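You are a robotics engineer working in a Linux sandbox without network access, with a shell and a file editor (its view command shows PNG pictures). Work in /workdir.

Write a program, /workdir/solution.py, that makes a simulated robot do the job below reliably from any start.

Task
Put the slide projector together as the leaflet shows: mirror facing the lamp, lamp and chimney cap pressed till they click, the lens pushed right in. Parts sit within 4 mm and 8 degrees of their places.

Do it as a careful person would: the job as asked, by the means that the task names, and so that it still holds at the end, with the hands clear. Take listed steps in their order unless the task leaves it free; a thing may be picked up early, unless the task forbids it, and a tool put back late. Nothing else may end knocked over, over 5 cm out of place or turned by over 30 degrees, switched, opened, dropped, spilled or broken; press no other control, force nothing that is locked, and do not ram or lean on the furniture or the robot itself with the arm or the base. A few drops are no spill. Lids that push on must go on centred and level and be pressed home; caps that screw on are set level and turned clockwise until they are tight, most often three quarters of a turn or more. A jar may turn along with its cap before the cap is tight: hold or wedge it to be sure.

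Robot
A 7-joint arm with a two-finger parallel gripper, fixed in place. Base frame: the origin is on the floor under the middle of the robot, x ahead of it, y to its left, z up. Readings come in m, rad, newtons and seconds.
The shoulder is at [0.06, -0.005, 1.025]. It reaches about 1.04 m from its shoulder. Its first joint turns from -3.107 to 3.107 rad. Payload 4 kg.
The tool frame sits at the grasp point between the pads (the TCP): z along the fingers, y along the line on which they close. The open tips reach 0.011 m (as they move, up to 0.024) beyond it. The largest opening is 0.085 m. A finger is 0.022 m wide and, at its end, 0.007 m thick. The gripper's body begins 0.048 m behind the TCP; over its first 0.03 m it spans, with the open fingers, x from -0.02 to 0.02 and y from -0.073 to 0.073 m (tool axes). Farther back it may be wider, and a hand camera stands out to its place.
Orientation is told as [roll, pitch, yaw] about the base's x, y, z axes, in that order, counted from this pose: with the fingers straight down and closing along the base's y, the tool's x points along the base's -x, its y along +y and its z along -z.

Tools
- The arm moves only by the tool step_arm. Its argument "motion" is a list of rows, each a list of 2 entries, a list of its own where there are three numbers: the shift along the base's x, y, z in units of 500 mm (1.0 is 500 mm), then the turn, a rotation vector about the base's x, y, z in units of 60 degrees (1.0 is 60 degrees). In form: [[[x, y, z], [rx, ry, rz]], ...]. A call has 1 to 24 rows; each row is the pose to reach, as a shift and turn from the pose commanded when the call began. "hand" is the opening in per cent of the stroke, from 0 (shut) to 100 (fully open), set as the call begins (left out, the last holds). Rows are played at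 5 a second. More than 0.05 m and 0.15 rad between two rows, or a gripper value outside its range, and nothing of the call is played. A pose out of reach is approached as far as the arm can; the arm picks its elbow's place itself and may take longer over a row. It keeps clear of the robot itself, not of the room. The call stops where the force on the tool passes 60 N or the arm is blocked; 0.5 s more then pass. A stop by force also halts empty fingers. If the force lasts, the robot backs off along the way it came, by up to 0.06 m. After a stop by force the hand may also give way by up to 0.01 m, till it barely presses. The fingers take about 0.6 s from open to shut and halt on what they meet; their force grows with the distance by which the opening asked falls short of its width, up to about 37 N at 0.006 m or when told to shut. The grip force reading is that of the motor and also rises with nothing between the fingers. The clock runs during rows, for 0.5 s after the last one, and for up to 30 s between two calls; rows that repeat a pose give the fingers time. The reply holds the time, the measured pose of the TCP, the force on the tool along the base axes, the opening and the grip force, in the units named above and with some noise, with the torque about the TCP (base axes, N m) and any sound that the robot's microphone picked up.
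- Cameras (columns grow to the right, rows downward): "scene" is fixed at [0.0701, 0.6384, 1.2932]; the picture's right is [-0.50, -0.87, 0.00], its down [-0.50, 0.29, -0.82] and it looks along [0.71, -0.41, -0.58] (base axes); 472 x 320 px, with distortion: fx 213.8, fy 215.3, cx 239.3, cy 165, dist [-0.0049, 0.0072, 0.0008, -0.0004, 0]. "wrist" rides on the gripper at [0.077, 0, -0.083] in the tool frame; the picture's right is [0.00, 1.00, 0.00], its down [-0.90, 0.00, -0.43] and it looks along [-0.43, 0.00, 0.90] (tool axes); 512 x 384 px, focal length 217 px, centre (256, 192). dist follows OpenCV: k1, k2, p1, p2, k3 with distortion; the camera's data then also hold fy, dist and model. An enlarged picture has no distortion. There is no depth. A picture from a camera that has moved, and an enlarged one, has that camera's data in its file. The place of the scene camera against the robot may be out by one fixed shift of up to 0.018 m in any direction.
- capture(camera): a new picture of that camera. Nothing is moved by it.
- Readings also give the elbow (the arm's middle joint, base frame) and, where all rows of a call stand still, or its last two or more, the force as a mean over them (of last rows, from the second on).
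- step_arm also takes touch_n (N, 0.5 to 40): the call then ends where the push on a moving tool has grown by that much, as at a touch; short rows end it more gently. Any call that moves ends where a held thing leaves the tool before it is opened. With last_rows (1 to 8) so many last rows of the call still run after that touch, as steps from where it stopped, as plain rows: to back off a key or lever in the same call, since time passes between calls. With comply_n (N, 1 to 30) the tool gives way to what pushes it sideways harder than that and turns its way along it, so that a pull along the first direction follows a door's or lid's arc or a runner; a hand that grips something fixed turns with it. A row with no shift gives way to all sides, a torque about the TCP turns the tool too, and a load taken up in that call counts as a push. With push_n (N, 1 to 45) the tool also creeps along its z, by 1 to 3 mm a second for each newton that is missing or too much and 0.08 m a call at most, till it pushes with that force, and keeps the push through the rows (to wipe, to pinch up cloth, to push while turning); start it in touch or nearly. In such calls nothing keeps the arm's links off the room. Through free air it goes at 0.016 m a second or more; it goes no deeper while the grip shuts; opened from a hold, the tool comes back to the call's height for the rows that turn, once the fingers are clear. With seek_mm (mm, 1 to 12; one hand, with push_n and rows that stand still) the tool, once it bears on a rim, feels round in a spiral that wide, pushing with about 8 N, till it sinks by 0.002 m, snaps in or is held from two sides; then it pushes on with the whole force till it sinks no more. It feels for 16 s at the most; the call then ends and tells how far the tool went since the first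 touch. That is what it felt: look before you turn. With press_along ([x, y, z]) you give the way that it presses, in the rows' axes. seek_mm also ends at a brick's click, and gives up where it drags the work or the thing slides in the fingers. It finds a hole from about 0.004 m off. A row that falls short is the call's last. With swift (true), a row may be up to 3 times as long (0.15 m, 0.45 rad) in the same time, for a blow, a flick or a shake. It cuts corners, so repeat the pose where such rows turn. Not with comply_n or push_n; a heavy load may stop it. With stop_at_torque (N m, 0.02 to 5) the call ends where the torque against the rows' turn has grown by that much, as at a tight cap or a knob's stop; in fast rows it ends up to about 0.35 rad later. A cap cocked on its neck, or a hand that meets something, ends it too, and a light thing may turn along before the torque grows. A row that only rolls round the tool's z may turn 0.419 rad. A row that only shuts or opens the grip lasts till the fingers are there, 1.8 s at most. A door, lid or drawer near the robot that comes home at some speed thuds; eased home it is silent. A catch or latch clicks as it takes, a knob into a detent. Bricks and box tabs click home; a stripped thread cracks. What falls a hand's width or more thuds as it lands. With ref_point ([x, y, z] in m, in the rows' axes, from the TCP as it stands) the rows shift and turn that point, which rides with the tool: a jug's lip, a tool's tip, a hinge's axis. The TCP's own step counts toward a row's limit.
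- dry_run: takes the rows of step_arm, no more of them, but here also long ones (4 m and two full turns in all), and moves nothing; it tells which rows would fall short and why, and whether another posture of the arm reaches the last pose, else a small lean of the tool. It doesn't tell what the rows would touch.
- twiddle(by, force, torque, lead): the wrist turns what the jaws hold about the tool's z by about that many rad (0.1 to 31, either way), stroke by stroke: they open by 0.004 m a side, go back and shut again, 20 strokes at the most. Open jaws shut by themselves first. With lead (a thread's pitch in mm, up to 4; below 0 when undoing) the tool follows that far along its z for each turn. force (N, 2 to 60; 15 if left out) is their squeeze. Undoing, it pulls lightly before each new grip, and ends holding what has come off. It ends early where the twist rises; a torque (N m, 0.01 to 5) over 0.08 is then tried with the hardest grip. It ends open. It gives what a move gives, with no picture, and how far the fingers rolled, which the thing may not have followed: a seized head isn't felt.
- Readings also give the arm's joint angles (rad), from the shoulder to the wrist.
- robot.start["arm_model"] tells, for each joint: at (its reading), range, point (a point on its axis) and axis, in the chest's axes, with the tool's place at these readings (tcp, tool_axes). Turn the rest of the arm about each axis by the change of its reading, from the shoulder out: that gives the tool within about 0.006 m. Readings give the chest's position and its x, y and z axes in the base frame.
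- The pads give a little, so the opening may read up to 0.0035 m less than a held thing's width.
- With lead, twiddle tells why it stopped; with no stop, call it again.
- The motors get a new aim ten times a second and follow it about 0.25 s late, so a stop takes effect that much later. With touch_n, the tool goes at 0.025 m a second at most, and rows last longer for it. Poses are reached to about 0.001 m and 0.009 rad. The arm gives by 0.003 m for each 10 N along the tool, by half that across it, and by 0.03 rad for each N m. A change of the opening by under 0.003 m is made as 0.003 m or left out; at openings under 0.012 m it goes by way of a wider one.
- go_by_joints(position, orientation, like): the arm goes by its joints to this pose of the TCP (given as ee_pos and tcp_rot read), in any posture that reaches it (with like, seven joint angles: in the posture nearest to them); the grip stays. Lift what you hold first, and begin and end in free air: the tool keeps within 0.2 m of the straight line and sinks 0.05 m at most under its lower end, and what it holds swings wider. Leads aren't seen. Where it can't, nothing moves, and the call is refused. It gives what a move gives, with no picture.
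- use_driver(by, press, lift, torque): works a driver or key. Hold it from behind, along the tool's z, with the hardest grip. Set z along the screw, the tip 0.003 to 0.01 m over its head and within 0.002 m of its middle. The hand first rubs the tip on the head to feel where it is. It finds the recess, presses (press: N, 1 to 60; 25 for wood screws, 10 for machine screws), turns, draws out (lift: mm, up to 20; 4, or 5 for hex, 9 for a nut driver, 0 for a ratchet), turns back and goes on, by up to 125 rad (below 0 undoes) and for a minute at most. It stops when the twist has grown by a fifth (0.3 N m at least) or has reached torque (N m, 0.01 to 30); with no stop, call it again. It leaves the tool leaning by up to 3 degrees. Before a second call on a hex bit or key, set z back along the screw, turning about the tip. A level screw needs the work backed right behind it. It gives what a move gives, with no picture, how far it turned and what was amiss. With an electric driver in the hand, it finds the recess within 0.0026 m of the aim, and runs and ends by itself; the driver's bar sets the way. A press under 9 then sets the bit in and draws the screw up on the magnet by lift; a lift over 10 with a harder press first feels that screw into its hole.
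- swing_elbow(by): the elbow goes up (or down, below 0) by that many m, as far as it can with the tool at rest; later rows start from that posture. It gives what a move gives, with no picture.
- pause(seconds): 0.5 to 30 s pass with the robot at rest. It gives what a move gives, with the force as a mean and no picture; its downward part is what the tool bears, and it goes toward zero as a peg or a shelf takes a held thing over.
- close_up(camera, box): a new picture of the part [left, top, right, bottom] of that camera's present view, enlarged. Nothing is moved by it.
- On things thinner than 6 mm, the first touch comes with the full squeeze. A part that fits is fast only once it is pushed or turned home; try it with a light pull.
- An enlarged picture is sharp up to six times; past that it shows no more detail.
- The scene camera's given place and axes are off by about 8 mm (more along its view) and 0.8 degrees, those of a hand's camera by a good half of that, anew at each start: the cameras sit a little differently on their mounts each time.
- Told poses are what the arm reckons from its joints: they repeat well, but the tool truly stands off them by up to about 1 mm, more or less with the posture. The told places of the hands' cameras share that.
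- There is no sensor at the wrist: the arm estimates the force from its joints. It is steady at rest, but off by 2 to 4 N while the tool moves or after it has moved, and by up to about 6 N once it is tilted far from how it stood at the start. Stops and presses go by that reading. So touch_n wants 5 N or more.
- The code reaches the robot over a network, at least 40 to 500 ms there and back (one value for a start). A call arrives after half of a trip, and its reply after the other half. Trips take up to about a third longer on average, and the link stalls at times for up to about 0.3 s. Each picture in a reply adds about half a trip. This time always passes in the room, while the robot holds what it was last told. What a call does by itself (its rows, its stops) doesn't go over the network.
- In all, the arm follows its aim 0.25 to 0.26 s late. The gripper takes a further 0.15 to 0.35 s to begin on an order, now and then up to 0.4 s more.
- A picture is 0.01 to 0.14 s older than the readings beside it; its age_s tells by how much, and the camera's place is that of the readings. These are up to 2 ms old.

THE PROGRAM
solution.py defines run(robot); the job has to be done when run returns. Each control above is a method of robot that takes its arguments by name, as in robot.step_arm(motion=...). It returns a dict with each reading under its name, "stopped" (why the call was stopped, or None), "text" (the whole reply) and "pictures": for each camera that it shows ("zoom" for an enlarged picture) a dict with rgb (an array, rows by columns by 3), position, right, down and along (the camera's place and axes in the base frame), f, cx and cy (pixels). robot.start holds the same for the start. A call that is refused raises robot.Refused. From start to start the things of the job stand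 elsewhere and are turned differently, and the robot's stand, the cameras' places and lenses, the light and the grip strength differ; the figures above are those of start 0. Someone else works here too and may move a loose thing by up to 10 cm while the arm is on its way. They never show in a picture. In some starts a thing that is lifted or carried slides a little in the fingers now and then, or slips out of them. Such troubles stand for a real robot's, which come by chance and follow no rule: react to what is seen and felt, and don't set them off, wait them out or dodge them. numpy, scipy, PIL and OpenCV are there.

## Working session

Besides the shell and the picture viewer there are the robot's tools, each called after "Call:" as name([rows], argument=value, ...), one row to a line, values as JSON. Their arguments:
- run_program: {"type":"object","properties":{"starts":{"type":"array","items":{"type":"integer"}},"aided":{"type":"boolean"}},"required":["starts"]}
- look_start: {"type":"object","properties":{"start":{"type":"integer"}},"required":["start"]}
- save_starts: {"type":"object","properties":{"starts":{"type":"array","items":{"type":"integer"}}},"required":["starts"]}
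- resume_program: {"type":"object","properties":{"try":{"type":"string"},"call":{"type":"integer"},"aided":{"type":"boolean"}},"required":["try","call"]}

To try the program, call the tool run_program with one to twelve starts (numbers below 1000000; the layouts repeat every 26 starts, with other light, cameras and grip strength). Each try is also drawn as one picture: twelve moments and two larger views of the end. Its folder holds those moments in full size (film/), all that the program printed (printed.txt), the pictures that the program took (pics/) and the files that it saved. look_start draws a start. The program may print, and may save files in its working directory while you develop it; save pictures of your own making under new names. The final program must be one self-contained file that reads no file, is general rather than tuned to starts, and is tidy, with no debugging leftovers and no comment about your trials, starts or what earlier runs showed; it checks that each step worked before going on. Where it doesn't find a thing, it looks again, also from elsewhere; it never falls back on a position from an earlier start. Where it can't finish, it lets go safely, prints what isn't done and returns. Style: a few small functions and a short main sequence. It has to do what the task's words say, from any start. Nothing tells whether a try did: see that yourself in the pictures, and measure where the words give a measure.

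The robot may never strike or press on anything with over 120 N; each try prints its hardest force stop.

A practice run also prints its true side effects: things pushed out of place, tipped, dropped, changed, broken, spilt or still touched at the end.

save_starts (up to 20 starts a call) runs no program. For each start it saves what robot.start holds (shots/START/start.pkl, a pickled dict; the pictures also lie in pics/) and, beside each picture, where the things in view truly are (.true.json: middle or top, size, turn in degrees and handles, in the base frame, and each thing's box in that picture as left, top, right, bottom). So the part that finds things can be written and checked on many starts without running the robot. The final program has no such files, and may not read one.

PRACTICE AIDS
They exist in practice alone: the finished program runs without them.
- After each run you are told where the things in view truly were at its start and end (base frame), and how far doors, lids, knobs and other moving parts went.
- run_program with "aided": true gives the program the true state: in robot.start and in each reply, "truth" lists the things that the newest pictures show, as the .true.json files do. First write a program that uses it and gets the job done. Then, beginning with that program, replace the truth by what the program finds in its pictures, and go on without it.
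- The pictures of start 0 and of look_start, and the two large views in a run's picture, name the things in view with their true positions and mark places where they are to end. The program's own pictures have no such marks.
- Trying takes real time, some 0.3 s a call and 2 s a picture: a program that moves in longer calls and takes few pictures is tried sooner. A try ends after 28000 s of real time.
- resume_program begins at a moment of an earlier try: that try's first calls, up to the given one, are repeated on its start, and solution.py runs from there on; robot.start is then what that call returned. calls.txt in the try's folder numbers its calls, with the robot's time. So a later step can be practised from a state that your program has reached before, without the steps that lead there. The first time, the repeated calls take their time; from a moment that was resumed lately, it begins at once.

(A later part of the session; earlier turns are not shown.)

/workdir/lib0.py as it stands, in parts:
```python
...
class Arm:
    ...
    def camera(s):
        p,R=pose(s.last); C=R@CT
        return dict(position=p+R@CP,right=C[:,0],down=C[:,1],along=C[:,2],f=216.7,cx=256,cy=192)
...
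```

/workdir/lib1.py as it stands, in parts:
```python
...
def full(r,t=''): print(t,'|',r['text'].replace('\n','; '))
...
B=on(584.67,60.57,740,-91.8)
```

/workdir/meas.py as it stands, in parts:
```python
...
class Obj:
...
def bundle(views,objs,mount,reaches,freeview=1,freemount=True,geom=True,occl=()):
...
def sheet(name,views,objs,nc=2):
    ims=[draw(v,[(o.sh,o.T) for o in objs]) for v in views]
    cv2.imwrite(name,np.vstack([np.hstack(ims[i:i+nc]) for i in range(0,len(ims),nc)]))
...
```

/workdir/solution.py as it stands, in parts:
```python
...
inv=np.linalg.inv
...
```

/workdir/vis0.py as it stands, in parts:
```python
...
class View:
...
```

View /workdir/runs/011_start13/film.png

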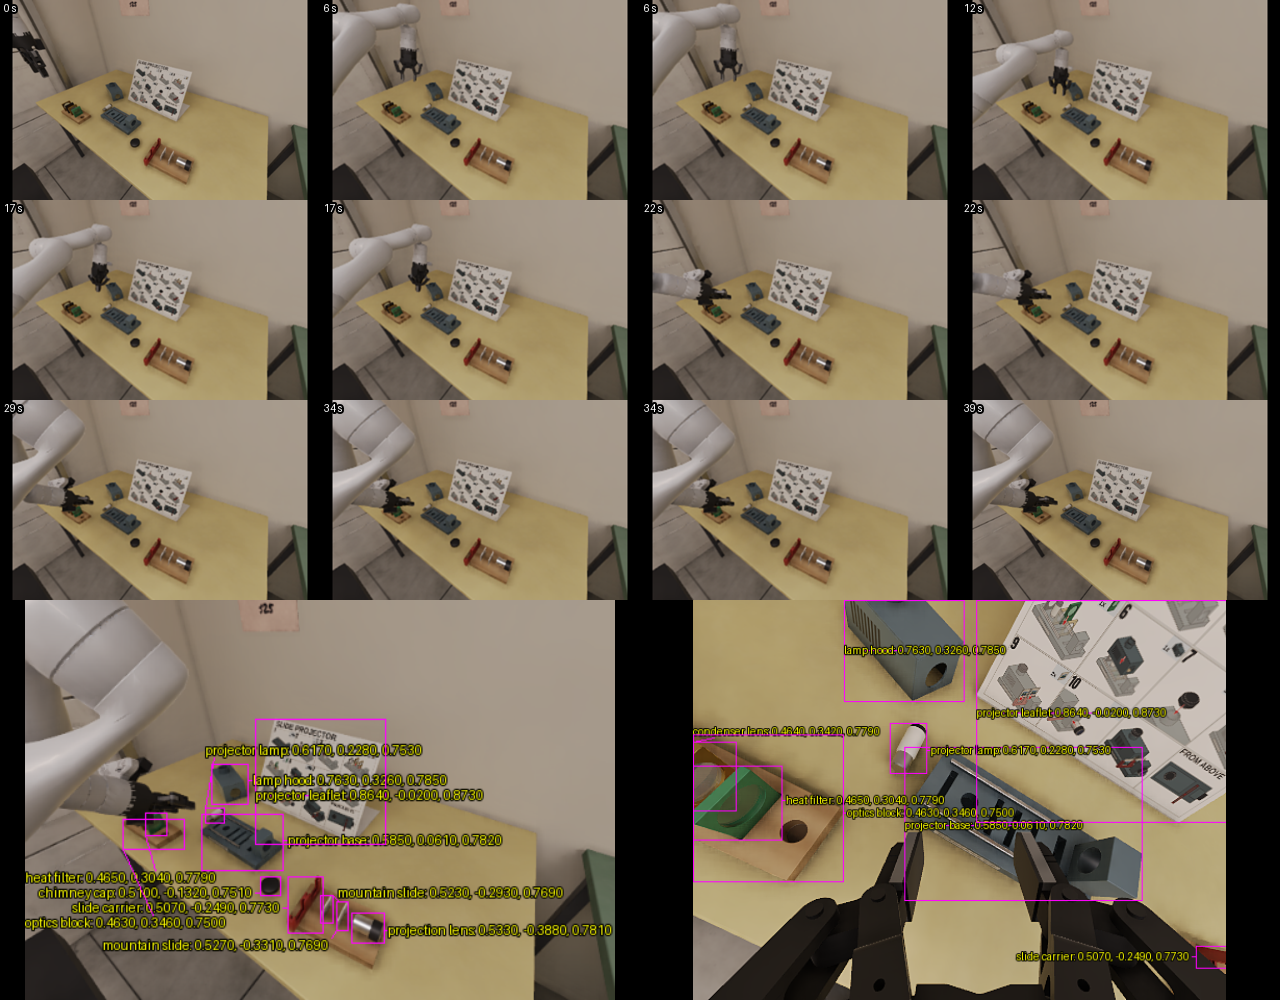

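```bash
mkdir -p /workdir/src && cd /workdir && cat > src/a_geom.py <<'E'
"""Assembles the slide projector, guided by the wrist camera.

Lengths are in mm, angles in rad, and poses are 4 x 4 matrices in the robot's base frame.
"""
from collections import namedtuple
from functools import lru_cache
from itertools import product

import cv2
import numpy as np
from numpy.linalg import inv, norm
from scipy.ndimage import map_coordinates
from scipy.spatial.transform import Rotation

X, Y, Z = np.eye(3)
DEG = np.pi / 180


class Trouble(Exception):
    """A step did not go as it should."""


# ---------------------------------------------------------------- geometry

def pose(shift=(0, 0, 0), turn=(0, 0, 0)):
    """The pose with this shift and this rotation (a rotation vector or a matrix)."""
    T = np.eye(4)
    T[:3, 3] = shift
    T[:3, :3] = Rotation.from_rotvec(turn).as_matrix() if np.ndim(turn) == 1 else turn
    return T


def turned(axis, degrees):
    return pose(turn=axis * degrees * DEG)


def apply(T, points):
    return np.asarray(points) @ T[:3, :3].T + T[:3, 3]


def nudge(T, change):
    """T, shifted by change[:3] and turned about its own origin by change[3:]."""
    return pose(T[:3, 3] + change[:3], Rotation.from_rotvec(change[3:]).as_matrix() @ T[:3, :3])


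def change(A, B):
    """The nudge that takes A to B."""
    return np.r_[B[:3, 3] - A[:3, 3], Rotation.from_matrix(B[:3, :3] @ A[:3, :3].T).as_rotvec()]


def unit(v):
    return v / np.maximum(norm(v, axis=-1, keepdims=True), 1e-9)


def span(size, middle=0):
    return middle - size / 2, middle + size / 2


# A convex solid. Each row of its edges holds a point, the edge's direction there, the normals
# of the two faces that meet in it, and its kind: a box's edge, a rim, or a round side's contour.
Solid = namedtuple("Solid", "colour corners planes edges")
EDGE, RIM, CONTOUR = range(3)


def edge_rows(points, along, normal_a, normal_b, kind):
    vectors = np.broadcast_arrays(points, along, normal_a, normal_b)
    return np.column_stack([*vectors, np.full(len(points), kind)])


def line(a, b, normal_a, normal_b, kind=RIM):
    a, b = np.array([a, b], float)
    length = norm(b - a)
    steps = np.linspace(0.8, length - 0.8, max(2, int(length / 2.5)))[:, None]
    return edge_rows(a + steps * unit(b - a), unit(b - a), normal_a, normal_b, kind)


def circle(count, phase=0):
    angles = (np.arange(count) + phase) * 2 * np.pi / count
    return np.column_stack([np.cos(angles), np.sin(angles), np.zeros(count)])


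def box(colour, *limits):
    limits, axes, edges = np.sort(np.array(limits, float)), np.eye(3), []
    for k, a, b in product(range(3), (0, 1), (0, 1)):
        i, j = (k + 1) % 3, (k + 2) % 3
        ends = limits[i, a] * axes[i] + limits[j, b] * axes[j] + np.outer(limits[k], axes[k])
        edges.append(line(*ends, (2 * a - 1) * axes[i], (2 * b - 1) * axes[j], EDGE))
    planes = np.column_stack([np.vstack([axes, -axes]), np.r_[-limits[:, 1], limits[:, 0]]])
    return Solid(colour, np.array(list(product(*limits))), planes, np.vstack(edges))


def lathe(colour, *profile, x=0):
    """The solid that a profile of (radius, z) sweeps round an upright axis at this x."""
    profile, out = np.array(profile, float), circle(48)
    slopes = unit(np.diff(profile, axis=0))
    normals = np.vstack([(0, -1), slopes[:, ::-1] * (1, -1), (0, 1)])

    def swept(v, ring=out):
        return v[0] * ring + v[1] * Z

    edges = [edge_rows(x * X + swept(p), np.cross(Z, out), swept(a), swept(b), RIM)
             for p, a, b in zip(profile, normals, normals[1:])]
    planes = [(0, 0, -1, profile[0, 1]), (0, 0, 1, -profile[-1, 1])]
    for p, q, slope, normal in zip(profile, profile[1:], slopes, normals[1:]):
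        sides = [swept(normal, circle(48, phase)) for phase in (-0.5, 0.5)]
        for point in np.linspace(p, q, 2 * max(1, int(norm(q - p) / 2)) + 1)[1::2]:
            edges.append(edge_rows(x * X + swept(point), swept(slope), *sides, CONTOUR))
        facing, touching = swept(normal, circle(12)), x * X + swept(p, 0.966 * circle(12))
        planes.extend(np.column_stack([facing, -np.sum(facing * touching, 1)]))
    corners = np.vstack([x * X + swept(p) for p in profile])
    return Solid(colour, corners, np.array(planes), np.vstack(edges))


def slot(x, y, z):
    """The rim of an oblong opening in a top face."""
    corners = [(x[0], y[0], z), (x[1], y[0], z), (x[1], y[1], z), (x[0], y[1], z)]
    return np.vstack([line(corners[i - 1], corners[i], Z, Z) for i in range(4)])


def bore(middle, radius, normal):
    """The rim of a round opening."""
    out = circle(48)[:, :2] @ [np.roll(normal, 1), np.cross(normal, np.roll(normal, 1))]
    return edge_rows(middle + radius * out, np.cross(normal, out), normal, normal, RIM)


class Shape:
    """A body made of convex solids, with the edges that a camera can see on it."""

    def __init__(self, *solids, rims=()):
        self.solids = solids
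        self.corners = np.vstack([solid.corners for solid in solids])
        self.low, self.high = self.corners.min(0), self.corners.max(0)
        self.middle = (self.low + self.high) / 2
        edges = np.vstack([solid.edges for solid in solids] + list(rims))
        points, a, b, kind = edges[:, :3], edges[:, 6:9], edges[:, 9:12], edges[:, 12]
        bare = np.min([self.distance(points + 0.2 * d) for d in (a + b, a - b, b - a)], 0) > 0
        self.edges = edges[bare | (kind != EDGE)]
        self.cloud = self.edges[np.unique(self.edges[:, :3] // 6, axis=0, return_index=True)[1], :3]

    def distance(self, points):
        """How far the points lie outside the body (below 0: inside)."""
        return np.min([(points @ s.planes[:, :3].T + s.planes[:, 3]).max(1) for s in self.solids], 0)

    def hides(self, eye, points):
        """Which of the points the body hides from the eye."""
        hidden = np.zeros(len(points), bool)
        for solid in self.solids:
            rate = (points - eye) @ solid.planes[:, :3].T + 1e-9
            crossing = -(solid.planes @ np.append(eye, 1) + 0.1) / rate
            enters = np.where(rate < 0, crossing, 0).max(1, initial=0)
            hidden |= enters < np.where(rate > 0, crossing, 1).min(1, initial=1)
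        return hidden
E
cat > kin.py <<'E'
import pickle,numpy as np
exec(open('src/a_geom.py').read())
DOWN=np.diag([-1.,1,-1])
SHOULDER=np.array([60,0,1025.]); UPPER,FORE,HAND=420.8,314.3,309.5
def joints(T):
    R=T[...,:3,:3]; w=T[...,:3,3]-HAND*R[...,2]-SHOULDER; d=norm(w,axis=-1)
    elbow=np.arccos(np.clip((d**2-UPPER**2-FORE**2)/(2*UPPER*FORE),-1,1))
    drop=np.arctan2(UPPER*np.sin(elbow),FORE+UPPER*np.cos(elbow))[...,None]
    side=unit(np.cross(Z,w)); fore=np.cos(drop)*unit(w)+np.sin(drop)*np.cross(side,unit(w))
    M=np.stack([np.cross(side,fore),side,fore],-2)@R
    return elbow,np.arctan2(M[...,1,2],M[...,0,2]),np.arccos(M[...,2,2]),np.arctan2(M[...,2,1],-M[...,2,0])
S=pickle.load(open('runs/008_start13/shots.pkl','rb'))+pickle.load(open('runs/011_start13/shots.pkl','rb'))
for s in S[:20]+S[-13:]:
    l=s['last']; T=pose(np.array(l['ee_pos'])*1e3,Rotation.from_euler('xyz',l['tcp_rot']).as_matrix()@DOWN)
    print(np.round(joints(T),2),l['joint angles'])
E
python kin.py
```

```text
[1.46 0.   1.36 3.14] [0.154, 0.318, 0.227, 1.468, -0.075, 1.365, 0.077]
[ 1.09 -0.    1.5  -2.54] [0.67, 0.55, 0.138, 1.098, -0.07, 1.501, -0.545]
[ 1.26  0.    1.21 -0.14] [0.752, 0.749, 0.733, 1.276, -0.494, 1.299, -2.646]
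[ 0.77  0.    1.45 -0.54] [0.192, 0.962, 0.679, 0.794, -0.543, 1.518, -2.356]
[ 1.83 -0.    0.96 -1.45] [0.609, 0.36, 0.457, 1.843, -0.188, 0.979, -1.494]
[ 0.68 -0.    1.5  -1.5 ] [0.34, 0.972, 0.405, 0.691, -0.332, 1.518, -1.51]
[ 1.54  0.    1.08 -2.2 ] [0.401, 0.529, 0.295, 1.546, -0.169, 1.089, -0.796]
[1.56 0.   1.07 2.87] [-0.086, 0.508, 0.113, 1.564, -0.065, 1.073, 0.326]
[ 1.56  0.    1.07 -2.87] [0.417, 0.51, 0.051, 1.56, -0.03, 1.073, -0.243]
[ 1.54 -0.    1.08  2.18] [-0.073, 0.531, -0.133, 1.532, 0.077, 1.082, 0.899]
[0.72 0.   1.48 1.56] [-0.075, 0.958, -0.216, 0.712, 0.178, 1.482, 1.504]
[1.85 0.   0.95 1.56] [-0.236, 0.354, -0.293, 1.841, 0.122, 0.962, 1.463]
[ 0.73 -0.    1.48  0.61] [0.098, 0.99, -0.503, 0.71, 0.419, 1.515, 2.36]
[1.31 0.   1.18 0.21] [-0.456, 0.719, -0.565, 1.3, 0.386, 1.225, 2.653]
[ 1.29  0.    1.14 -0.14] [1.269, 0.756, 0.567, 1.311, -0.408, 1.194, -2.707]
[ 0.83  0.    1.36 -0.54] [0.752, 0.967, 0.534, 0.848, -0.44, 1.412, -2.386]
[ 1.87  0.    0.87 -1.45] [1.056, 0.403, 0.269, 1.88, -0.136, 0.878, -1.555]
[ 0.73  0.    1.43 -1.5 ] [0.897, 0.993, 0.276, 0.731, -0.232, 1.44, -1.545]
[ 1.58  0.    0.99 -2.21] [0.876, 0.565, 0.108, 1.585, -0.072, 0.991, -0.869]
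[ 1.6  -0.    0.99  2.88] [0.377, 0.56, -0.091, 1.595, 0.059, 0.991, 0.218]
[1.31 0.18 0.55 0.18] [-0.234, 1.018, -1.112, 1.288, 1.169, 0.862, 2.119]
[0.35 0.11 2.06 2.79] [0.339, 1.126, -0.152, 0.356, 0.019, 2.053, 0.316]
[0.25 0.11 2.05 2.99] [0.337, 1.278, -0.12, 0.237, -0.002, 2.054, 0.131]
[0.24 0.11 2.05 2.99] [0.337, 1.276, -0.12, 0.237, 0.0, 2.054, 0.131]
[0.24 0.11 2.05 3.01] [0.337, 1.278, -0.119, 0.234, -0.002, 2.053, 0.113]
[ 2.51 -2.68  0.41 -0.64] [1.03, 0.206, 0.717, 2.527, -0.035, -0.372, 0.216]
[ 2.56 -2.8   0.57 -0.51] [-0.464, 0.716, -1.302, 2.531, -0.988, -1.075, 1.295]
[ 2.56 -2.81  0.59 -0.5 ] [-0.482, 0.929, -1.492, 2.534, -1.058, -1.326, 1.426]
[ 2.55 -2.81  0.59 -0.5 ] [-0.475, 0.944, -1.487, 2.529, -1.058, -1.333, 1.433]
[ 2.56 -2.81  0.6  -0.49] [-0.469, 0.958, -1.491, 2.531, -1.054, -1.351, 1.435]
[ 2.56 -2.82  0.61 -0.49] [-0.463, 0.983, -1.489, 2.532, -1.045, -1.374, 1.436]
[ 2.56 -2.82  0.61 -0.48] [-0.463, 0.983, -1.489, 2.532, -1.045, -1.375, 1.436]
[ 2.56 -2.82  0.61 -0.49] [-0.466, 0.976, -1.496, 2.532, -1.052, -1.37, 1.436]
```

```bash
cd /workdir && cat > src/b_models.py <<'E'


# ---------------------------------------------------------------- the kit and the gripper

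TABLE = 740.0
DECK = 23.2  # the top of the projector's base
SLOTS = {"mirror": -100, "rear condenser": -30, "heat filter": -2, "front condenser": 26}


def plate(colour):
    return Shape(box(colour, span(7.7), span(49.3), (0, 70.3)),
                 rims=[bore((side * 3.85, 0, 45.9), 20.1, side * X) for side in (-1, 1)])


BASE = Shape(
    box("slate", span(250), span(103.8), (2, DECK)),
    box("slate", (85.4, 124.7), span(51.2), (DECK, 83)),
    *[box("steel", (-112, 39), span(5.7, y), (DECK, 29)) for y in (-33.7, 33.7)],
    rims=[*[slot(span(8.9, x), span(50.9), DECK) for x in SLOTS.values()],
          slot(span(13.1, 66), span(51.2), DECK), bore((-66, 0, DECK), 11.3, Z),
          bore((85.4, 0, 53.3), 16.7, -X), bore((124.7, 0, 53.3), 16.9, X)])
HOOD = Shape(box("slate", span(158.3), span(79.7), (0, 69.3)),
             lathe("slate", (19, 69.3), (19, 89), x=-29.5),
             rims=[bore((-29.5, 0, 89), 14.7, Z), bore((79.2, 0, 29.8), 19.8, X)])
CARRIER = Shape(box("red", span(11.9), span(50, 31), (0, 16)),
                box("red", span(11.9), span(125.2), (16, 28.6)),
                *[box("red", span(11.9), y, (28.6, 57.4)) for y in ((-62.6, -50.1), span(24), (50.1, 62.6))])
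LAMP = Shape(lathe("steel", (9.5, 0), (11, 1.5), (11, 20)),
             lathe("white", (11.3, 20), (12.5, 23), (12.5, 60)),
             lathe("black", (12.5, 60), (12.4, 65.8), (4.9, 71)))
CAP = Shape(lathe("black", (14.5, 0), (14.5, 7.5)), lathe("black", (23.9, 7.5), (23.9, 18.4), (16, 23)))
LENS = Shape(lathe("steel", (14.2, 0), (16, 2), (16, 38.2)), lathe("black", (19.7, 38.2), (19.7, 57.3)))
SLIDE = Shape(box("white", span(3), span(49.6), (0, 49.5)))
OPTICS_BLOCK = Shape(box("wood", span(199.2), span(79.7), (0, 19.6)), rims=[bore((77.8, 0, 19.6), 11.4, Z)])
SLIDE_BLOCK = Shape(box("wood", span(199.9), span(110.1), (0, 19.4)))
LEAFLET = Shape(box("white", span(420), (0, 200), (0, 265)))

DOWN = pose(turn=np.diag([-1.0, 1.0, -1.0]))  # the tool with its fingers straight down
FULL_OPENING = 85.3


def tip_depth(opening):
    """How far the fingertips reach beyond the TCP."""
    return np.sqrt(57.5 ** 2 - (opening / 2 - 5.7) ** 2) - 33


@lru_cache(maxsize=None)
def gripper(opening):
    """The two pads, then the rest of the hand and the wrist, in the tool frame."""
    tip, half = tip_depth(opening), opening / 2
    fingers = [(11, 0, 7, 0, 37.5), (11, 7, 13, 7, 38), (13.5, 2, 20, 38, 45), (13.5, 2, 33, 45, 60)]
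    solids = [box("black", span(2 * x), (side * (half + y0), side * (half + y1)), (tip - z0, tip - z1))
              for x, y0, y1, z0, z1 in fingers for side in (-1, 1)]
    return Shape(*solids,
                 box("black", span(39), span(opening + 30), (tip - 41, -50)),
                 box("black", span(39), span(150), (-48, -90)),
                 lathe("black", (47, -360), (47, -130), (39, -125), (39, -75)),
                 box("black", (-58, -37), span(40), (-72, -118)),
                 box("black", (20, 105), span(32), (-73, -117)),
                 box("black", (38, 92), span(90), (-130, -165)))
E
cat > src/d_arm.py <<'E'


# ---------------------------------------------------------------- moving the arm

SHOULDER, UPPER_ARM, FOREARM, HAND = np.array([60, 0, 1025.0]), 420.8, 314.3, 309.5


def joints(T):
    """The elbow's and the three wrist angles for these tool poses, with the elbow up."""
    wrist = T[..., :3, 3] - HAND * T[..., :3, 2] - SHOULDER
    bend = (norm(wrist, axis=-1) ** 2 - UPPER_ARM ** 2 - FOREARM ** 2) / (2 * UPPER_ARM * FOREARM)
    elbow = np.arccos(np.clip(bend, -1, 1))
    drop = np.arctan2(UPPER_ARM * np.sin(elbow), FOREARM + UPPER_ARM * np.cos(elbow))[..., None]
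    side = unit(np.cross(Z, wrist))
    fore = np.cos(drop) * unit(wrist) + np.sin(drop) * np.cross(side, unit(wrist))
    M = np.stack([np.cross(side, fore), side, fore], -2) @ T[..., :3, :3]
    return (elbow, np.arctan2(M[..., 1, 2], M[..., 0, 2]), np.arccos(np.clip(M[..., 2, 2], -1, 1)),
            np.arctan2(M[..., 2, 1], M[..., 2, 0]))


def slack(T):
    """How far (rad) the arm stays from the limits of its reach; below 0 it is out of reach."""
    elbow, roll, pitch, _ = joints(T)
    return np.min([elbow - 0.3, 2.45 - elbow, 2.4 - abs(roll), pitch - 0.3, 1.97 - pitch], 0)


def lean_and_yaw(T):
    """The tool's lean from straight down (a rotation vector), and its yaw before leaning."""
    axis = np.cross(-Z, T[:3, 2])
    lean = unit(axis) * np.arctan2(norm(axis), -T[2, 2])
    upright = pose(turn=-lean) @ T @ DOWN
    return lean, np.arctan2(upright[1, 0], upright[0, 0])


def glide(A, B, spin, stride=40):
    """The poses from A to B. They turn the way round that suits the last joint, now at spin."""
    (lean_a, yaw_a), (lean_b, yaw_b) = lean_and_yaw(A), lean_and_yaw(B)
    shift = B[:3, 3] - A[:3, 3]

    def poses(turn):
        count = max(norm(shift) / stride, (norm(lean_b - lean_a) + abs(turn)) / 0.14)
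        return np.array([pose(A[:3, 3] + t * shift, lean_a + t * (lean_b - lean_a))
                         @ pose(turn=(yaw_a + t * turn) * Z) @ DOWN
                         for t in np.linspace(0, 1, int(count) + 2)])

    turn = (yaw_b - yaw_a + np.pi) % (2 * np.pi) - np.pi
    end = np.unwrap(np.r_[spin, joints(poses(turn))[3]])[-1]
    winding = np.round(end / (2 * np.pi)) * 2 * np.pi if abs(end) > np.pi + 0.1 or abs(turn) > 0.3 else 0
    return poses(turn - winding)[1:], end - winding


class Arm:
    """The robot, in mm and pose matrices."""

    def __init__(self, robot):
        self.robot = robot
        self.aim = None
        self.take(robot.start)

    def take(self, reply, aim=None):
        """Notes a reply. The aim is kept where the tool stands on it as nearly as it can."""
        self.reply = reply
        turn = Rotation.from_euler("xyz", reply["tcp_rot"]).as_matrix()
        self.pose = pose(np.array(reply["ee_pos"]) * 1000, turn) @ DOWN
        limit = np.repeat([0.6, 0.005], 3)
        self.aim = self.pose if aim is None else nudge(self.pose, np.clip(change(self.pose, aim), -limit, limit))
        self.width = reply["grip_width"] * 1000
        self.spin = reply["joint angles"][6]
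        return reply

    def play(self, poses, **options):
        """Plays one call's rows; tells whether it ran to its end."""
        rows = [change(self.aim, T) for T in poses]
        motion = [[list(row[:3] / 500), list(row[3:] / (60 * DEG))] for row in rows]
        reply = self.take(self.robot.step_arm(motion=motion, **options), poses[-1])
        if "out of reach" in reply["text"]:
            raise Trouble("a pose was out of reach")
        return not reply["stopped"]

    def move(self, *goals, stride=40, **options):
        """Goes through the goals in straight lines; tells whether it got there unstopped."""
        rows, at, spin = [], self.aim, self.spin
        for goal in goals:
            leg, spin = glide(at, goal, spin, stride)
            rows, at = rows + list(leg), goal
        return all(self.play(part, **options) for part in np.array_split(rows, (len(rows) + 19) // 20))

    def grip(self, opening):
        self.play([self.aim] * 2, hand=float(np.clip(opening / FULL_OPENING * 100, 0, 100)))
E
cat > dbg1.py <<'E'

import pickle
def sh(a,t=''):
    r=a.reply
    extra=[l for l in r['text'].split('\n') if l.split(':')[0] not in ('time_s','ee_pos','tcp_rot','contact_force','torque','grip_width','grasp_force','joint angles','elbow','chest position','chest axes') and not l.startswith('joints allow')]
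    print(t,r['time_s'],np.round(np.array(r['ee_pos'])*1e3,1),r['tcp_rot'],'F',r['contact_force'],'M',r['torque'],'w',r['grip_width'],r['grasp_force'],extra,np.round(r['joint angles'],1))
def on(x,y,z,yaw): return pose((x,y,z),(0,0,yaw*DEG))
def up(M,d): return pose((0,0,d))@M
SH=[]
def pic(a,name=None,box=(128,130,384,322)):
    r=a.robot.close_up(camera='wrist',box=list(box))
    SH.append(dict(pic=r['pictures']['zoom'],last={k:v for k,v in a.reply.items() if k!='pictures'},truth=r.get('truth')))
    pickle.dump(SH,open('shots.pkl','wb'))
    for t in r.get('truth') or []:
        if name and name in t['name']: print('   truth',len(SH)-1,t['name'],t['centre'],t['yaw'],t['tilt'])
def at(M,z): N=M.copy(); N[2,3]=z; return N
def over(a,M,h=930,**kw): return a.move(at(a.pose,max(h,a.pose[2,3])),at(M,h),**kw)
def grasp(c,w,inset,yaw,tilt): return pose(c)@turned(Z,yaw)@DOWN@turned(Y,tilt)@pose((0,0,inset-tip_depth(w)))
B=on(584.67,60.57,740,-91.8)
E
cat > e2.py <<'E'
def run(robot):
    a=Arm(robot)
    L=on(582.47,223.01,752.4,7.36)@turned(Y,90)
    G=L@turned(Y,-90)@grasp((48,0,0),25,7,180,-15); print(G[:3,2],slack(G),slack(up(G,60)))
    a.move(pose((550,220,1000))@turned(Z,187)@DOWN,hand=55)
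    a.move(up(G,60)); pic(a); a.move(G,touch_n=10); sh(a,'at lamp'); pic(a)
    a.grip(0); sh(a,'grip'); pic(a); H=inv(a.pose)@L
    a.move(up(G,60)); sh(a,'lift'); pic(a,'ctor lamp')
    for q in range(0,360,15):
        Tg=B@pose((-66,0,24))@turned(Z,q)@inv(H); print(q,Tg[:3,2].round(2),np.round(joints(Tg),2))
        if q==0 or Tg[:3,2]@[0.3,-1,0]>best[:3,2]@[0.3,-1,0]: best=Tg
    Tg=best
    a.move(pose((560,200,900))@pose(turn=G[:3,:3]),up(Tg,100)); sh(a,'over'); a.move(up(Tg,8)); sh(a,'hover'); pic(a,'ctor lamp')
    a.move(up(Tg,-25),touch_n=8); sh(a,'down'); pic(a,'ctor lamp')
    for f in (12,12,12):
        a.move(up(a.pose,-8),touch_n=f); sh(a,'more'); pic(a,'ctor lamp')
        if 'click' in a.reply['text']: break
    a.grip(45); sh(a,'open'); pic(a,'ctor lamp')
    a.move(up(a.pose,60)); pic(a,'ctor lamp')
E
cat > mk.sh <<'E'
cat src/a_geom.py src/b_models.py src/d_arm.py dbg1.py $1 > solution.py
E
sh mk.sh e2.py; python -c "
exec(open('solution.py').read())
print(len(gripper(50).cloud),len(BASE.edges))"
```

```text
2510 1400
```

Call:
run_program(starts=[13], aided=true)

```text
start 13: the program ran to its end; ended at 34 s after 26 calls; force stops 0; side effects: none; picture: runs/012_start13/film.png
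truly, at the start (base frame, m): projector base middle [0.585, 0.061, 0.782], turned -92.0 degrees; lamp mirror middle [0.462, 0.38, 0.779], turned -88.0 degrees; condenser lens middle [0.461, 0.418, 0.779], turned -88.0 degrees; heat filter middle [0.465, 0.304, 0.779], turned -88.0 degrees; condenser lens middle [0.464, 0.342, 0.779], turned -88.0 degrees; lamp hood middle [0.763, 0.326, 0.785], turned -112.0 degrees; slide carrier middle [0.507, -0.249, 0.773], turned -84.0 degrees; mountain slide middle [0.523, -0.293, 0.769], turned -84.0 degrees; mountain slide middle [0.527, -0.331, 0.769], turned -84.0 degrees; projection lens middle [0.533, -0.388, 0.781], turned -84.0 degrees; projector lamp middle [0.617, 0.228, 0.753], turned -83.0 degrees; chimney cap middle [0.51, -0.132, 0.751], turned 87.0 degrees; optics block middle [0.463, 0.346, 0.75], turned -88.0 degrees
truly, at the end (base frame, m): projector base middle [0.585, 0.061, 0.782], turned -92.0 degrees; lamp mirror middle [0.462, 0.38, 0.779], turned -88.0 degrees; condenser lens middle [0.461, 0.418, 0.779], turned -88.0 degrees; heat filter middle [0.465, 0.304, 0.779], turned -88.0 degrees; condenser lens middle [0.464, 0.342, 0.779], turned -88.0 degrees; lamp hood middle [0.763, 0.326, 0.785], turned -112.0 degrees; slide carrier middle [0.507, -0.249, 0.773], turned -84.0 degrees; mountain slide middle [0.523, -0.293, 0.769], turned -84.0 degrees; mountain slide middle [0.527, -0.331, 0.769], turned -84.0 degrees; projection lens middle [0.533, -0.388, 0.781], turned -84.0 degrees; projector lamp middle [0.587, 0.127, 0.784], turned 104.0 degrees; chimney cap middle [0.51, -0.132, 0.751], turned 87.0 degrees; optics block middle [0.463, 0.346, 0.75], turned -88.0 degrees; projector leaflet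 middle [0.864, -0.02, 0.873], turned -91.0 degrees
2 1.41 1.34 2.86]
180 [ 0.03  0.97 -0.26] [1.4  1.17 1.5  2.65]
195 [-0.22  0.94 -0.26] [1.05 1.01 1.72 2.5 ]
210 [-0.46  0.85 -0.26] [0.58 0.93 2.   2.34]
225 [-0.66  0.7  -0.26] [0.   1.01 2.34 2.1 ]
240 [-0.82  0.51 -0.26] [0.   0.87 2.49 2.24]
255 [-0.93  0.28 -0.26] [0.   0.68 2.61 2.45]
270 [-0.97  0.03 -0.26] [0.   0.38 2.7  2.75]
285 [-0.94 -0.22 -0.26] [0.   0.01 2.73 3.14]
300 [-0.85 -0.46 -0.26] [ 0.   -0.38  2.7  -2.76]
315 [-0.7  -0.66 -0.26] [ 0.   -0.67  2.61 -2.45]
330 [-0.51 -0.82 -0.26] [ 0.   -0.87  2.49 -2.24]
345 [-0.28 -0.93 -0.26] [ 0.   -1.    2.35 -2.1 ]
over 21.7 [583.2 142.5 915.7] [0.023, 1.309, 1.824] F [-0.1, 2.5, 2.0] M [0.25, 0.08, -0.15] w 0.0247 35.3 [] [ 1.2  1.3  1.   1.1  0.2  1.4 -1.9]
hover 23.0 [583.4 141.7 823.1] [0.002, 1.311, 1.803] F [-0.1, -0.1, 3.0] M [0.46, 0.08, 0.01] w 0.0247 35.7 [] [ 1.1  1.5  1.   1.1  0.2  1.4 -2. ]
   truth 4 projector lamp [0.587, 0.126, 0.807] 104.0 0
down 25.5 [583.1 142.3 801.3] [0.0, 1.314, 1.801] F [-0.7, 1.7, 5.7] M [0.7, 0.19, 0.07] w 0.0247 36.4 ["stopped in row 1: the force on the tool changed by as much as was asked; the commanded pose now lies on the row's line, as far along as the tool got"] [ 1.1  1.5  1.   1.   0.2  1.4 -2. ]
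   truth 5 projector lamp [0.587, 0.127, 0.785] 104.0 0
more 26.9 [582.9 143.1 801.1] [-0.005, 1.321, 1.793] F [-2.8, 1.7, 16.8] M [0.55, 0.29, -0.12] w 0.0247 36.0 [] [ 1.1  1.5  1.   1.   0.2  1.4 -2. ]
   truth 6 projector lamp [0.587, 0.127, 0.785] 104.0 1
more 28.7 [582.8 142.6 800. ] [0.0, 1.323, 1.798] F [-1.7, 1.0, 5.2] M [0.76, 0.02, -0.21] w 0.0247 36.0 ['heard: snap', "stopped in row 1: the force on the tool changed by as much as was asked; the commanded pose now lies on the row's line, as far along as the tool got"] [ 1.1  1.5  1.   1.   0.2  1.4 -2. ]
   truth 7 projector lamp [0.587, 0.127, 0.784] 104.0 0
more 30.5 [582.8 142.6 800. ] [0.0, 1.321, 1.796] F [-1.5, 1.0, 3.6] M [0.61, -0.01, -0.15] w 0.0247 35.3 ["stopped in row 1: the force on the tool changed by as much as was asked; the commanded pose now lies on the row's line, as far along as the tool got"] [ 1.1  1.5  1.   1.   0.2  1.4 -2. ]
   truth 8 projector lamp [0.587, 0.127, 0.784] 104.0 0
open 32.4 [583.4 141.6 799.9] [0.012, 1.314, 1.808] F [-1.4, 0.2, 2.6] M [0.49, 0.0, -0.07] w 0.0452 0.1 ['mean force: [-1.46, 0.68, 2.84]'] [ 1.1  1.5  1.   1.   0.2  1.4 -2. ]
   truth 9 projector lamp [0.587, 0.127, 0.784] 104.0 0
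   truth 10 projector lamp [0.587, 0.127, 0.784] 104.0 0
```

```bash
cd /workdir && cat > e2.py <<'E'
def pick(a,P,g,w,gap=10):
    G=P@g
    over(a,G,hand=(w+gap)/.853); a.move(up(G,50)); pic(a); a.move(up(G,25)); a.move(G,touch_n=10); 
    a.grip(0); sh(a,'grip'); pic(a); H=inv(a.pose)@P
    a.move(up(a.pose,25),stride=8); a.move(up(a.pose,70)); pic(a); return H
def place(a,Tg,H,depth,name,w,offs=(),gap=8,seek=None):
    G=Tg@inv(H)
    over(a,G); a.move(up(G,depth+30)); pic(a)
    for o in offs:
        O=Tg@pose(o)@inv(H)
        a.move(up(O,depth+4)); e=apply(inv(Tg),(a.pose@H)[:3,3]); a.move(up(O,depth-8),touch_n=6); print(' offset',e.round(1),'->',apply(inv(Tg),(a.pose@H)[:3,3]).round(1),a.reply['contact_force'])
        a.move(up(a.pose,10))
    if seek:
        O=Tg@pose(seek)@inv(H); a.move(up(O,depth+3)); a.move(up(O,depth-8),touch_n=6); sh(a,'rim')
        a.play([a.aim]*2,push_n=12,seek_mm=5,press_along=[0,0,-1]); sh(a,'seek'); print(apply(inv(Tg),(a.pose@H)[:3,3]).round(1))
    else:
        a.move(up(G,depth+4)); pic(a); a.move(up(G,-5),touch_n=8); sh(a,'down'); print(apply(inv(Tg),(a.pose@H)[:3,3]).round(1))
    a.grip(w+gap); a.move(up(a.pose,60)); pic(a,name)
def run(robot):
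    a=Arm(robot)
    a.move(up(a.pose,80)); a.move(pose((550,220,1000))@turned(Z,187)@DOWN)
    H=pick(a,on(462.41,379.37,744,-88.23),grasp((0,0,63),49,8,0,0),49)
    place(a,B@pose((-100,0,8)),H,16,'mirror',49,[(3,0,0),(2,0,0),(1.2,0,0),(-1.5,0,0),(0,3,0),(0,2,0),(0,1.2,0),(0,-1.5,0)])
    H=pick(a,on(461.27,417.43,744,-88.3),grasp((0,0,63),8,8,270,0),8,8)
    place(a,B@pose((-30,0,8)),H,16,'condenser',8,[(2,0,0),(0,2,0)],seek=(2.5,-2,0),gap=7)
    H=pick(a,on(463.61,341.41,744,-88.3),grasp((0,0,63),49,8,0,0),49)
    place(a,B@pose((26,0,8)),H,16,'condenser',49,seek=(2.5,-2,0))
    H=pick(a,on(464.68,303.39,744,-88.3),grasp((0,0,63),49,8,0,0),49)
    place(a,B@pose((-2,0,8)),H,16,'filter',49)
E
sh mk.sh e2.py; tail -2 runs/012_start13/calls.txt
```

```text
25 33.9 s step_arm
26 34.1 s close_up
```

Call:
resume_program(try="runs/012_start13", call=26, aided=true)

```text
start 13: the program ran to its end; ended at 174 s after 108 calls; force stops 0; side effects: none; picture: runs/013_start13/film.png
truly, at the start (base frame, m): projector base middle [0.585, 0.061, 0.782], turned -92.0 degrees; lamp mirror middle [0.462, 0.38, 0.779], turned -88.0 degrees; condenser lens middle [0.461, 0.418, 0.779], turned -88.0 degrees; heat filter middle [0.465, 0.304, 0.779], turned -88.0 degrees; condenser lens middle [0.464, 0.342, 0.779], turned -88.0 degrees; lamp hood middle [0.763, 0.326, 0.785], turned -112.0 degrees; slide carrier middle [0.507, -0.249, 0.773], turned -84.0 degrees; mountain slide middle [0.523, -0.293, 0.769], turned -84.0 degrees; mountain slide middle [0.527, -0.331, 0.769], turned -84.0 degrees; projection lens middle [0.533, -0.388, 0.781], turned -84.0 degrees; projector lamp middle [0.617, 0.228, 0.753], turned -83.0 degrees; chimney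 cap middle [0.51, -0.132, 0.751], turned 87.0 degrees; optics block middle [0.463, 0.346, 0.75], turned -88.0 degrees
truly, at the end (base frame, m): projector base middle [0.585, 0.061, 0.782], turned -92.0 degrees; lamp mirror middle [0.588, 0.161, 0.784], turned -92.0 degrees; condenser lens middle [0.585, 0.09, 0.784], turned -92.0 degrees; heat filter middle [0.585, 0.063, 0.789], turned -92.0 degrees; condenser lens middle [0.583, 0.035, 0.784], turned -92.0 degrees; lamp hood middle [0.763, 0.326, 0.785], turned -112.0 degrees; slide carrier middle [0.507, -0.249, 0.773], turned -84.0 degrees; mountain slide middle [0.523, -0.293, 0.769], turned -84.0 degrees; mountain slide middle [0.527, -0.331, 0.769], turned -84.0 degrees; projection lens middle [0.533, -0.388, 0.781], turned -84.0 degrees; projector lamp middle [0.587, 0.127, 0.784], turned 104.0 degrees; chimney cap middle [0.51, -0.132, 0.751], turned 87.0 degrees; projector leaflet middle [0.864, -0.02, 0.873], turned -91.0 degrees; optics block middle [0.463, 0.346, 0.75], turned -88.0 degrees; slide block middle [0.526, -0.322, 0.754], turned -84.0 degrees
 force: [0.59, 2.45, 1.16]'] [ 0.9  0.8  0.2  1.3 -0.2  1.  -0.6]
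 offset [ 1.9  0.  20. ] -> [ 0.3 -0.5  7.8] [2.5, 3.2, 1.3]
 offset [ 0.7  2.7 19.2] -> [ 0.6  2.3 15.8] [-0.5, 0.8, 2.0]
rim 114.9 [582.8  87.4 843.2] [0.0, 0.002, 3.11] F [1.3, 2.0, 1.1] M [-0.28, 0.06, 0.14] w 0.0081 35.5 ["stopped in row 1: the force on the tool changed by as much as was asked; the commanded pose now lies on the row's line, as far along as the tool got"] [ 0.3  0.7  0.3  1.5 -0.2  0.9 -0. ]
seek 120.0 [585.   90.1 827.1] [-0.001, -0.002, 3.11] F [-0.9, 0.9, 3.2] M [-0.15, -0.25, 0.15] w 0.0081 35.7 ['mean force: [0.59, 1.39, 7.34]', 'the tool went since the first touch: [0.002, 0.0027, -0.016]', 'stopped in row 2: it sank and bears again, or is held from two sides; the commanded pose is now the measured one'] [ 0.3  0.8  0.3  1.5 -0.2  0.9 -0. ]
[ 0.1 -0.3 -0.2]
   truth 10 condenser lens [0.585, 0.09, 0.784] -92.0 0
   truth 10 condenser lens [0.463, 0.342, 0.779] -88.0 0
grip 132.8 [463.9 341.6 820.1] [0.002, -0.002, -1.538] F [-0.6, 1.7, 1.4] M [-0.21, -0.04, 0.26] w 0.0499 35.9 ['mean force: [-0.47, 1.77, 1.43]'] [ 0.6  0.8 -0.1  1.5  0.1  0.9  0.8]
rim 142.8 [581.4  32.6 839.9] [0.004, -0.006, -1.595] F [0.5, 3.3, 1.3] M [-0.65, 0.02, 0.11] w 0.0499 35.4 ["stopped in row 1: the force on the tool changed by as much as was asked; the commanded pose now lies on the row's line, as far along as the tool got"] [ 0.   0.7 -0.1  1.5  0.1  0.9  1.4]
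seek 147.9 [583.6  35.1 823.9] [-0.002, 0.002, -1.604] F [0.3, 2.5, 0.4] M [-0.18, 0.07, 0.11] w 0.0499 35.6 ['mean force: [-0.14, 1.78, 7.24]', 'the tool went since the first touch: [0.0015, 0.0024, -0.016]', 'stopped in row 2: it sank and bears again, or is held from two sides; the commanded pose is now the measured one'] [ 0.   0.7 -0.1  1.5  0.1  0.9  1.4]
[-0.6 -0.9 -0.2]
   truth 15 condenser lens [0.585, 0.09, 0.784] -92.0 0
   truth 15 condenser lens [0.583, 0.035, 0.784] -92.0 0
grip 160.1 [465.1 303.1 820.1] [-0.001, 0.005, -1.539] F [1.0, 0.8, 1.2] M [0.02, 0.14, 0.06] w 0.0499 35.8 ['mean force: [1.09, 0.8, 1.21]'] [ 0.6  0.7 -0.1  1.6  0.1  0.8  0.9]
down 170.5 [585.1  62.8 829.4] [-0.002, 0.007, -1.598] F [1.9, 1.5, -3.1] M [-0.23, -0.01, 0.19] w 0.0499 35.6 ["stopped in row 1: the force on the tool changed by as much as was asked; the commanded pose now lies on the row's line, as far along as the tool got"] [ 0.1  0.7 -0.1  1.5  0.1  0.9  1.4]
[-0.7 -0.1  5.3]
   truth 21 heat filter [0.585, 0.063, 0.789] -92.0 0
```

```bash
cd /workdir && cut -c1-230 runs/013_start13/printed.txt | head -22; ls runs/013_start13/pics | head -30; cat mont.py
```

```text
grip 49.7 [462.4 379.2 820.2] [-0.005, -0.002, -1.541] F [1.0, 1.6, 2.8] M [-0.34, -0.09, 0.21] w 0.0499 35.7 ['mean force: [1.01, 1.54, 2.79]'] [ 0.7  0.8 -0.1  1.4  0.1  0.9  0.8]
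 offset [ 3.   0.5 21.1] -> [ 3.   0.3 15.9] [0.7, 1.9, 0.5]
 offset [ 2.1 -0.4 20.3] -> [ 1.  -0.8  7.7] [2.3, 4.8, 0.9]
 offset [ 1.7  0.3 20.4] -> [ 0.9 -0.2  8. ] [-0.1, 0.8, 0.2]
 offset [-1.7 -0.2 20.4] -> [-1.8 -0.  16.1] [1.3, 1.1, 2.1]
 offset [-0.   3.5 20.4] -> [ 0.1  3.  15.7] [-0.2, 0.9, 1.7]
 offset [ 0.3  2.4 20. ] -> [ 0.1  2.2 15.6] [0.2, 0.6, -0.1]
 offset [-0.3  1.  20.1] -> [-0.1  0.   8. ] [-2.0, -0.3, 0.4]
 offset [-0.2 -1.6 20.4] -> [-0.  -0.8  8.5] [0.4, 1.5, 2.1]
down 85.8 [588.3 160.3 823.6] [-0.007, -0.003, -1.604] F [-0.8, 1.4, 7.7] M [-0.19, 0.21, 0.1] w 0.0499 35.7 [] [ 0.3  0.8 -0.1  1.4  0.1  0.9  1.2]
[ 0.1  0.4 -0.6]
   truth 5 lamp mirror [0.588, 0.161, 0.784] -92.0 0
grip 98.7 [461.  417.  823.3] [-0.002, -0.002, -3.112] F [0.6, 2.5, 1.3] M [-0.21, 0.13, 0.16] w 0.0081 35.7 ['mean force: [0.59, 2.45, 1.16]'] [ 0.9  0.8  0.2  1.3 -0.2  1.  -0.6]
 offset [ 1.9  0.  20. ] -> [ 0.3 -0.5  7.8] [2.5, 3.2, 1.3]
 offset [ 0.7  2.7 19.2] -> [ 0.6  2.3 15.8] [-0.5, 0.8, 2.0]
rim 114.9 [582.8  87.4 843.2] [0.0, 0.002, 3.11] F [1.3, 2.0, 1.1] M [-0.28, 0.06, 0.14] w 0.0081 35.5 ["stopped in row 1: the force on the tool changed by as much as was asked; the commanded pose now lies on the row's line, as fa
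seek 120.0 [585.   90.1 827.1] [-0.001, -0.002, 3.11] F [-0.9, 0.9, 3.2] M [-0.15, -0.25, 0.15] w 0.0081 35.7 ['mean force: [0.59, 1.39, 7.34]', 'the tool went since the first touch: [0.002, 0.0027, -0.016]', 'stopped in row 2: it
[ 0.1 -0.3 -0.2]
   truth 10 condenser lens [0.585, 0.09, 0.784] -92.0 0
   truth 10 condenser lens [0.463, 0.342, 0.779] -88.0 0
grip 132.8 [463.9 341.6 820.1] [0.002, -0.002, -1.538] F [-0.6, 1.7, 1.4] M [-0.21, -0.04, 0.26] w 0.0499 35.9 ['mean force: [-0.47, 1.77, 1.43]'] [ 0.6  0.8 -0.1  1.5  0.1  0.9  0.8]
rim 142.8 [581.4  32.6 839.9] [0.004, -0.006, -1.595] F [0.5, 3.3, 1.3] M [-0.65, 0.02, 0.11] w 0.0499 35.4 ["stopped in row 1: the force on the tool changed by as much as was asked; the commanded pose now lies on the row's line, 
032_zoom.json
032_zoom.png
038_zoom.json
038_zoom.png
043_zoom.json
043_zoom.png
047_zoom.json
047_zoom.png
051_zoom.json
051_zoom.png
082_zoom.json
082_zoom.png
087_zoom.json
087_zoom.png
090_zoom.json
090_zoom.png
095_zoom.json
095_zoom.png
099_zoom.json
099_zoom.png
103_zoom.json
103_zoom.png
117_zoom.json
117_zoom.png
121_zoom.json
121_zoom.png
125_zoom.json
125_zoom.png
129_zoom.json
129_zoom.png
import sys,cv2,numpy as np
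out=sys.argv[1]; nc=int(sys.argv[2]); flip=int(sys.argv[3]); fs=sys.argv[4:]
ims=[cv2.imread(f) for f in fs]
h,w=ims[0].shape[:2]
ims=[cv2.resize(i,(w,h)) for i in ims]
if flip: ims=[i[::-1,::-1].copy() for i in ims]
for i,f in zip(ims,fs): cv2.putText(i,f.split('/')[-1][:8],(2,12),0,0.45,(0,0,255),1)
while len(ims)%nc: ims.append(np.zeros_like(ims[0]))
cv2.imwrite(out,np.vstack([np.hstack(ims[i:i+nc]) for i in range(0,len(ims),nc)]))
```

```bash
cd /workdir && python mont.py m1.png 3 0 runs/013_start13/pics/{032,038,043,047,090,095,099,103,121}_zoom.png
```

```text
(no output)
```

View /workdir/m1.png

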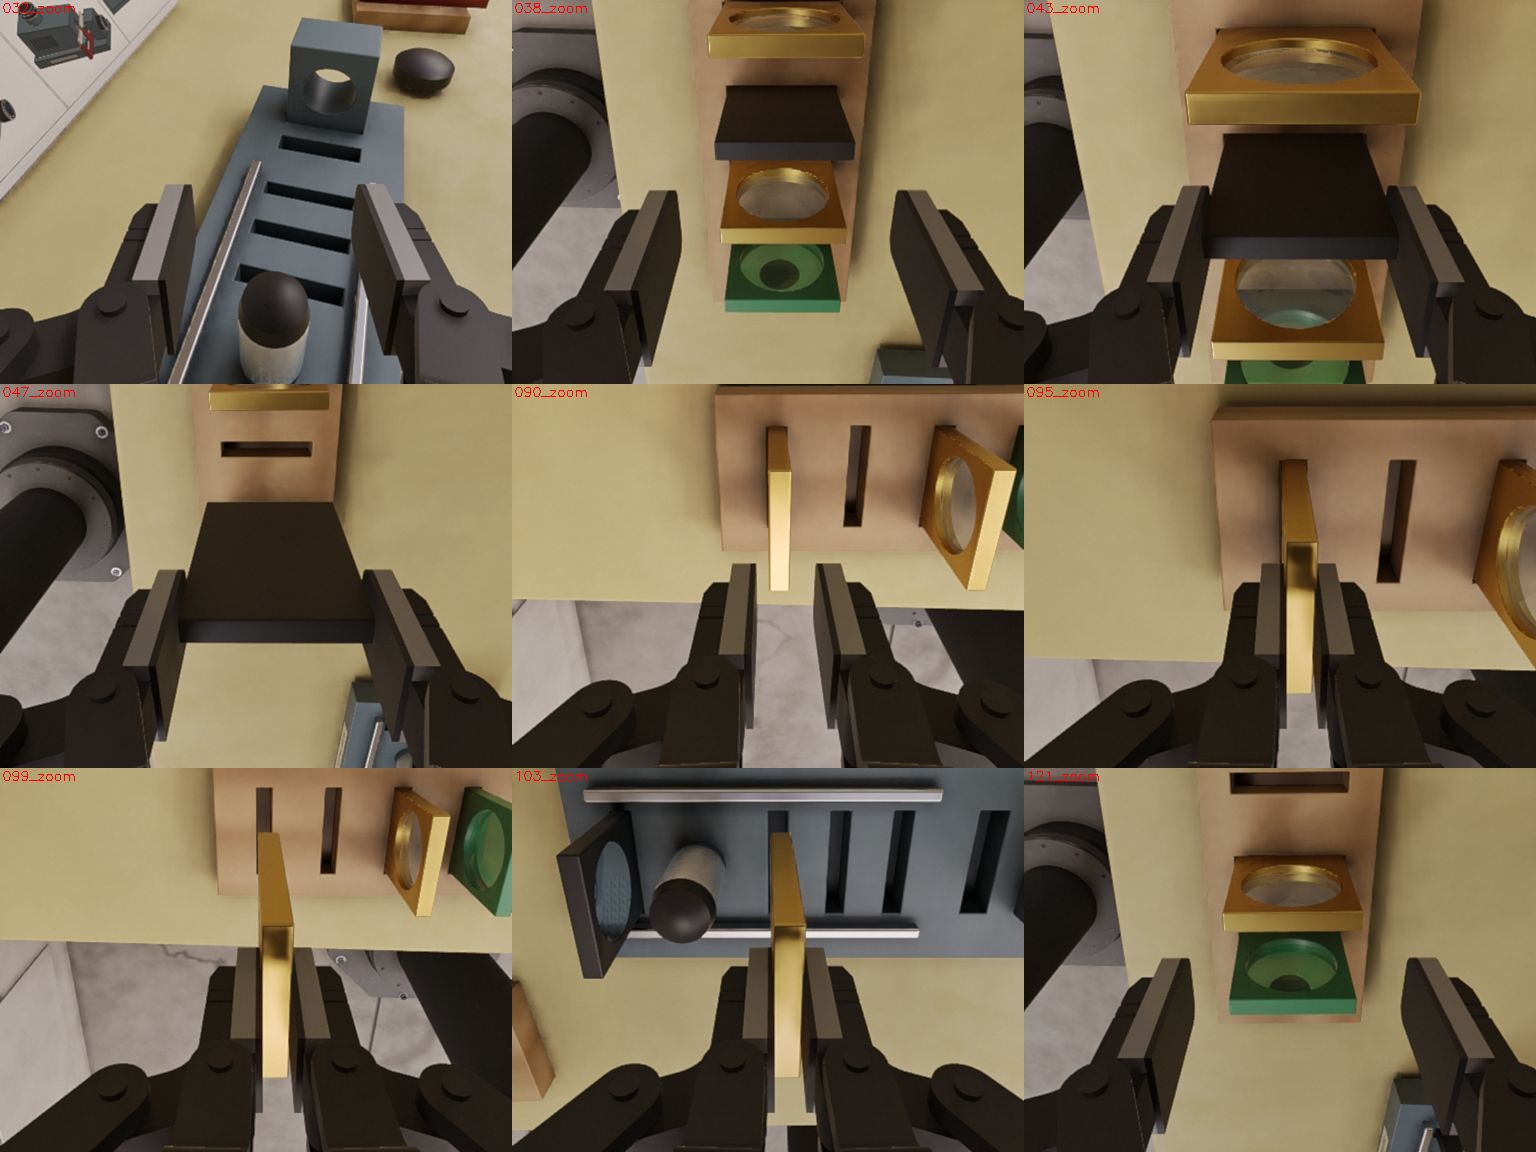

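```bash
cd /workdir && cat > meas7.py <<'E'
from meas import *
S=pickle.load(open('runs/008_start13/shots.pkl','rb'))
V=[View(s['pic']) for s in S[62:74]]
m=pickle.load(open('mount13.pkl','rb'))
for v in V: v.see=['hood']
for x in (-29.5,-37):
    O=[Obj('hood',hood,dict(L=158.3,W=79.7,H=69.3,R=19,r=15,x=x,top=89,bz=30,br=19.8),on(.7626,.3247,-112.2))]
    bundle(V,O,m,[2,2,1.5,1.5,1,1,.7,.7],freemount=False)
sheet('m1.png',[V[i] for i in (0,3,6,10)],O)
E
python meas7.py; tail -1 runs/013_start13/calls.txt
```

```text
mount [-4.52  0.15  4.31] [ 0.24 -0.2  -0.03] f -2.4226455425017356e-11 view rms [0.12 0.19 0.14 0.15 0.12 0.16]
hood [762.66 324.65 739.99] [  -0.     -0.01 -112.21] med 0.13 {'L': 158.18, 'W': 79.71, 'H': 69.09, 'R': 18.12, 'r': 15.49, 'x': -29.57, 'top': 89.4, 'bz': 29.7, 'br': 19.78}
mount [-4.52  0.15  4.31] [ 0.24 -0.2  -0.03] f -2.2664386583554727e-11 view rms [0.13 0.18 0.14 0.16 0.12 0.17]
hood [762.65 324.64 739.99] [   0.     -0.01 -112.21] med 0.12 {'L': 158.17, 'W': 79.71, 'H': 69.09, 'R': 19.02, 'r': 14.89, 'x': -36.62, 'top': 88.89, 'bz': 29.7, 'br': 19.78}
134 173.7 s close_up
```

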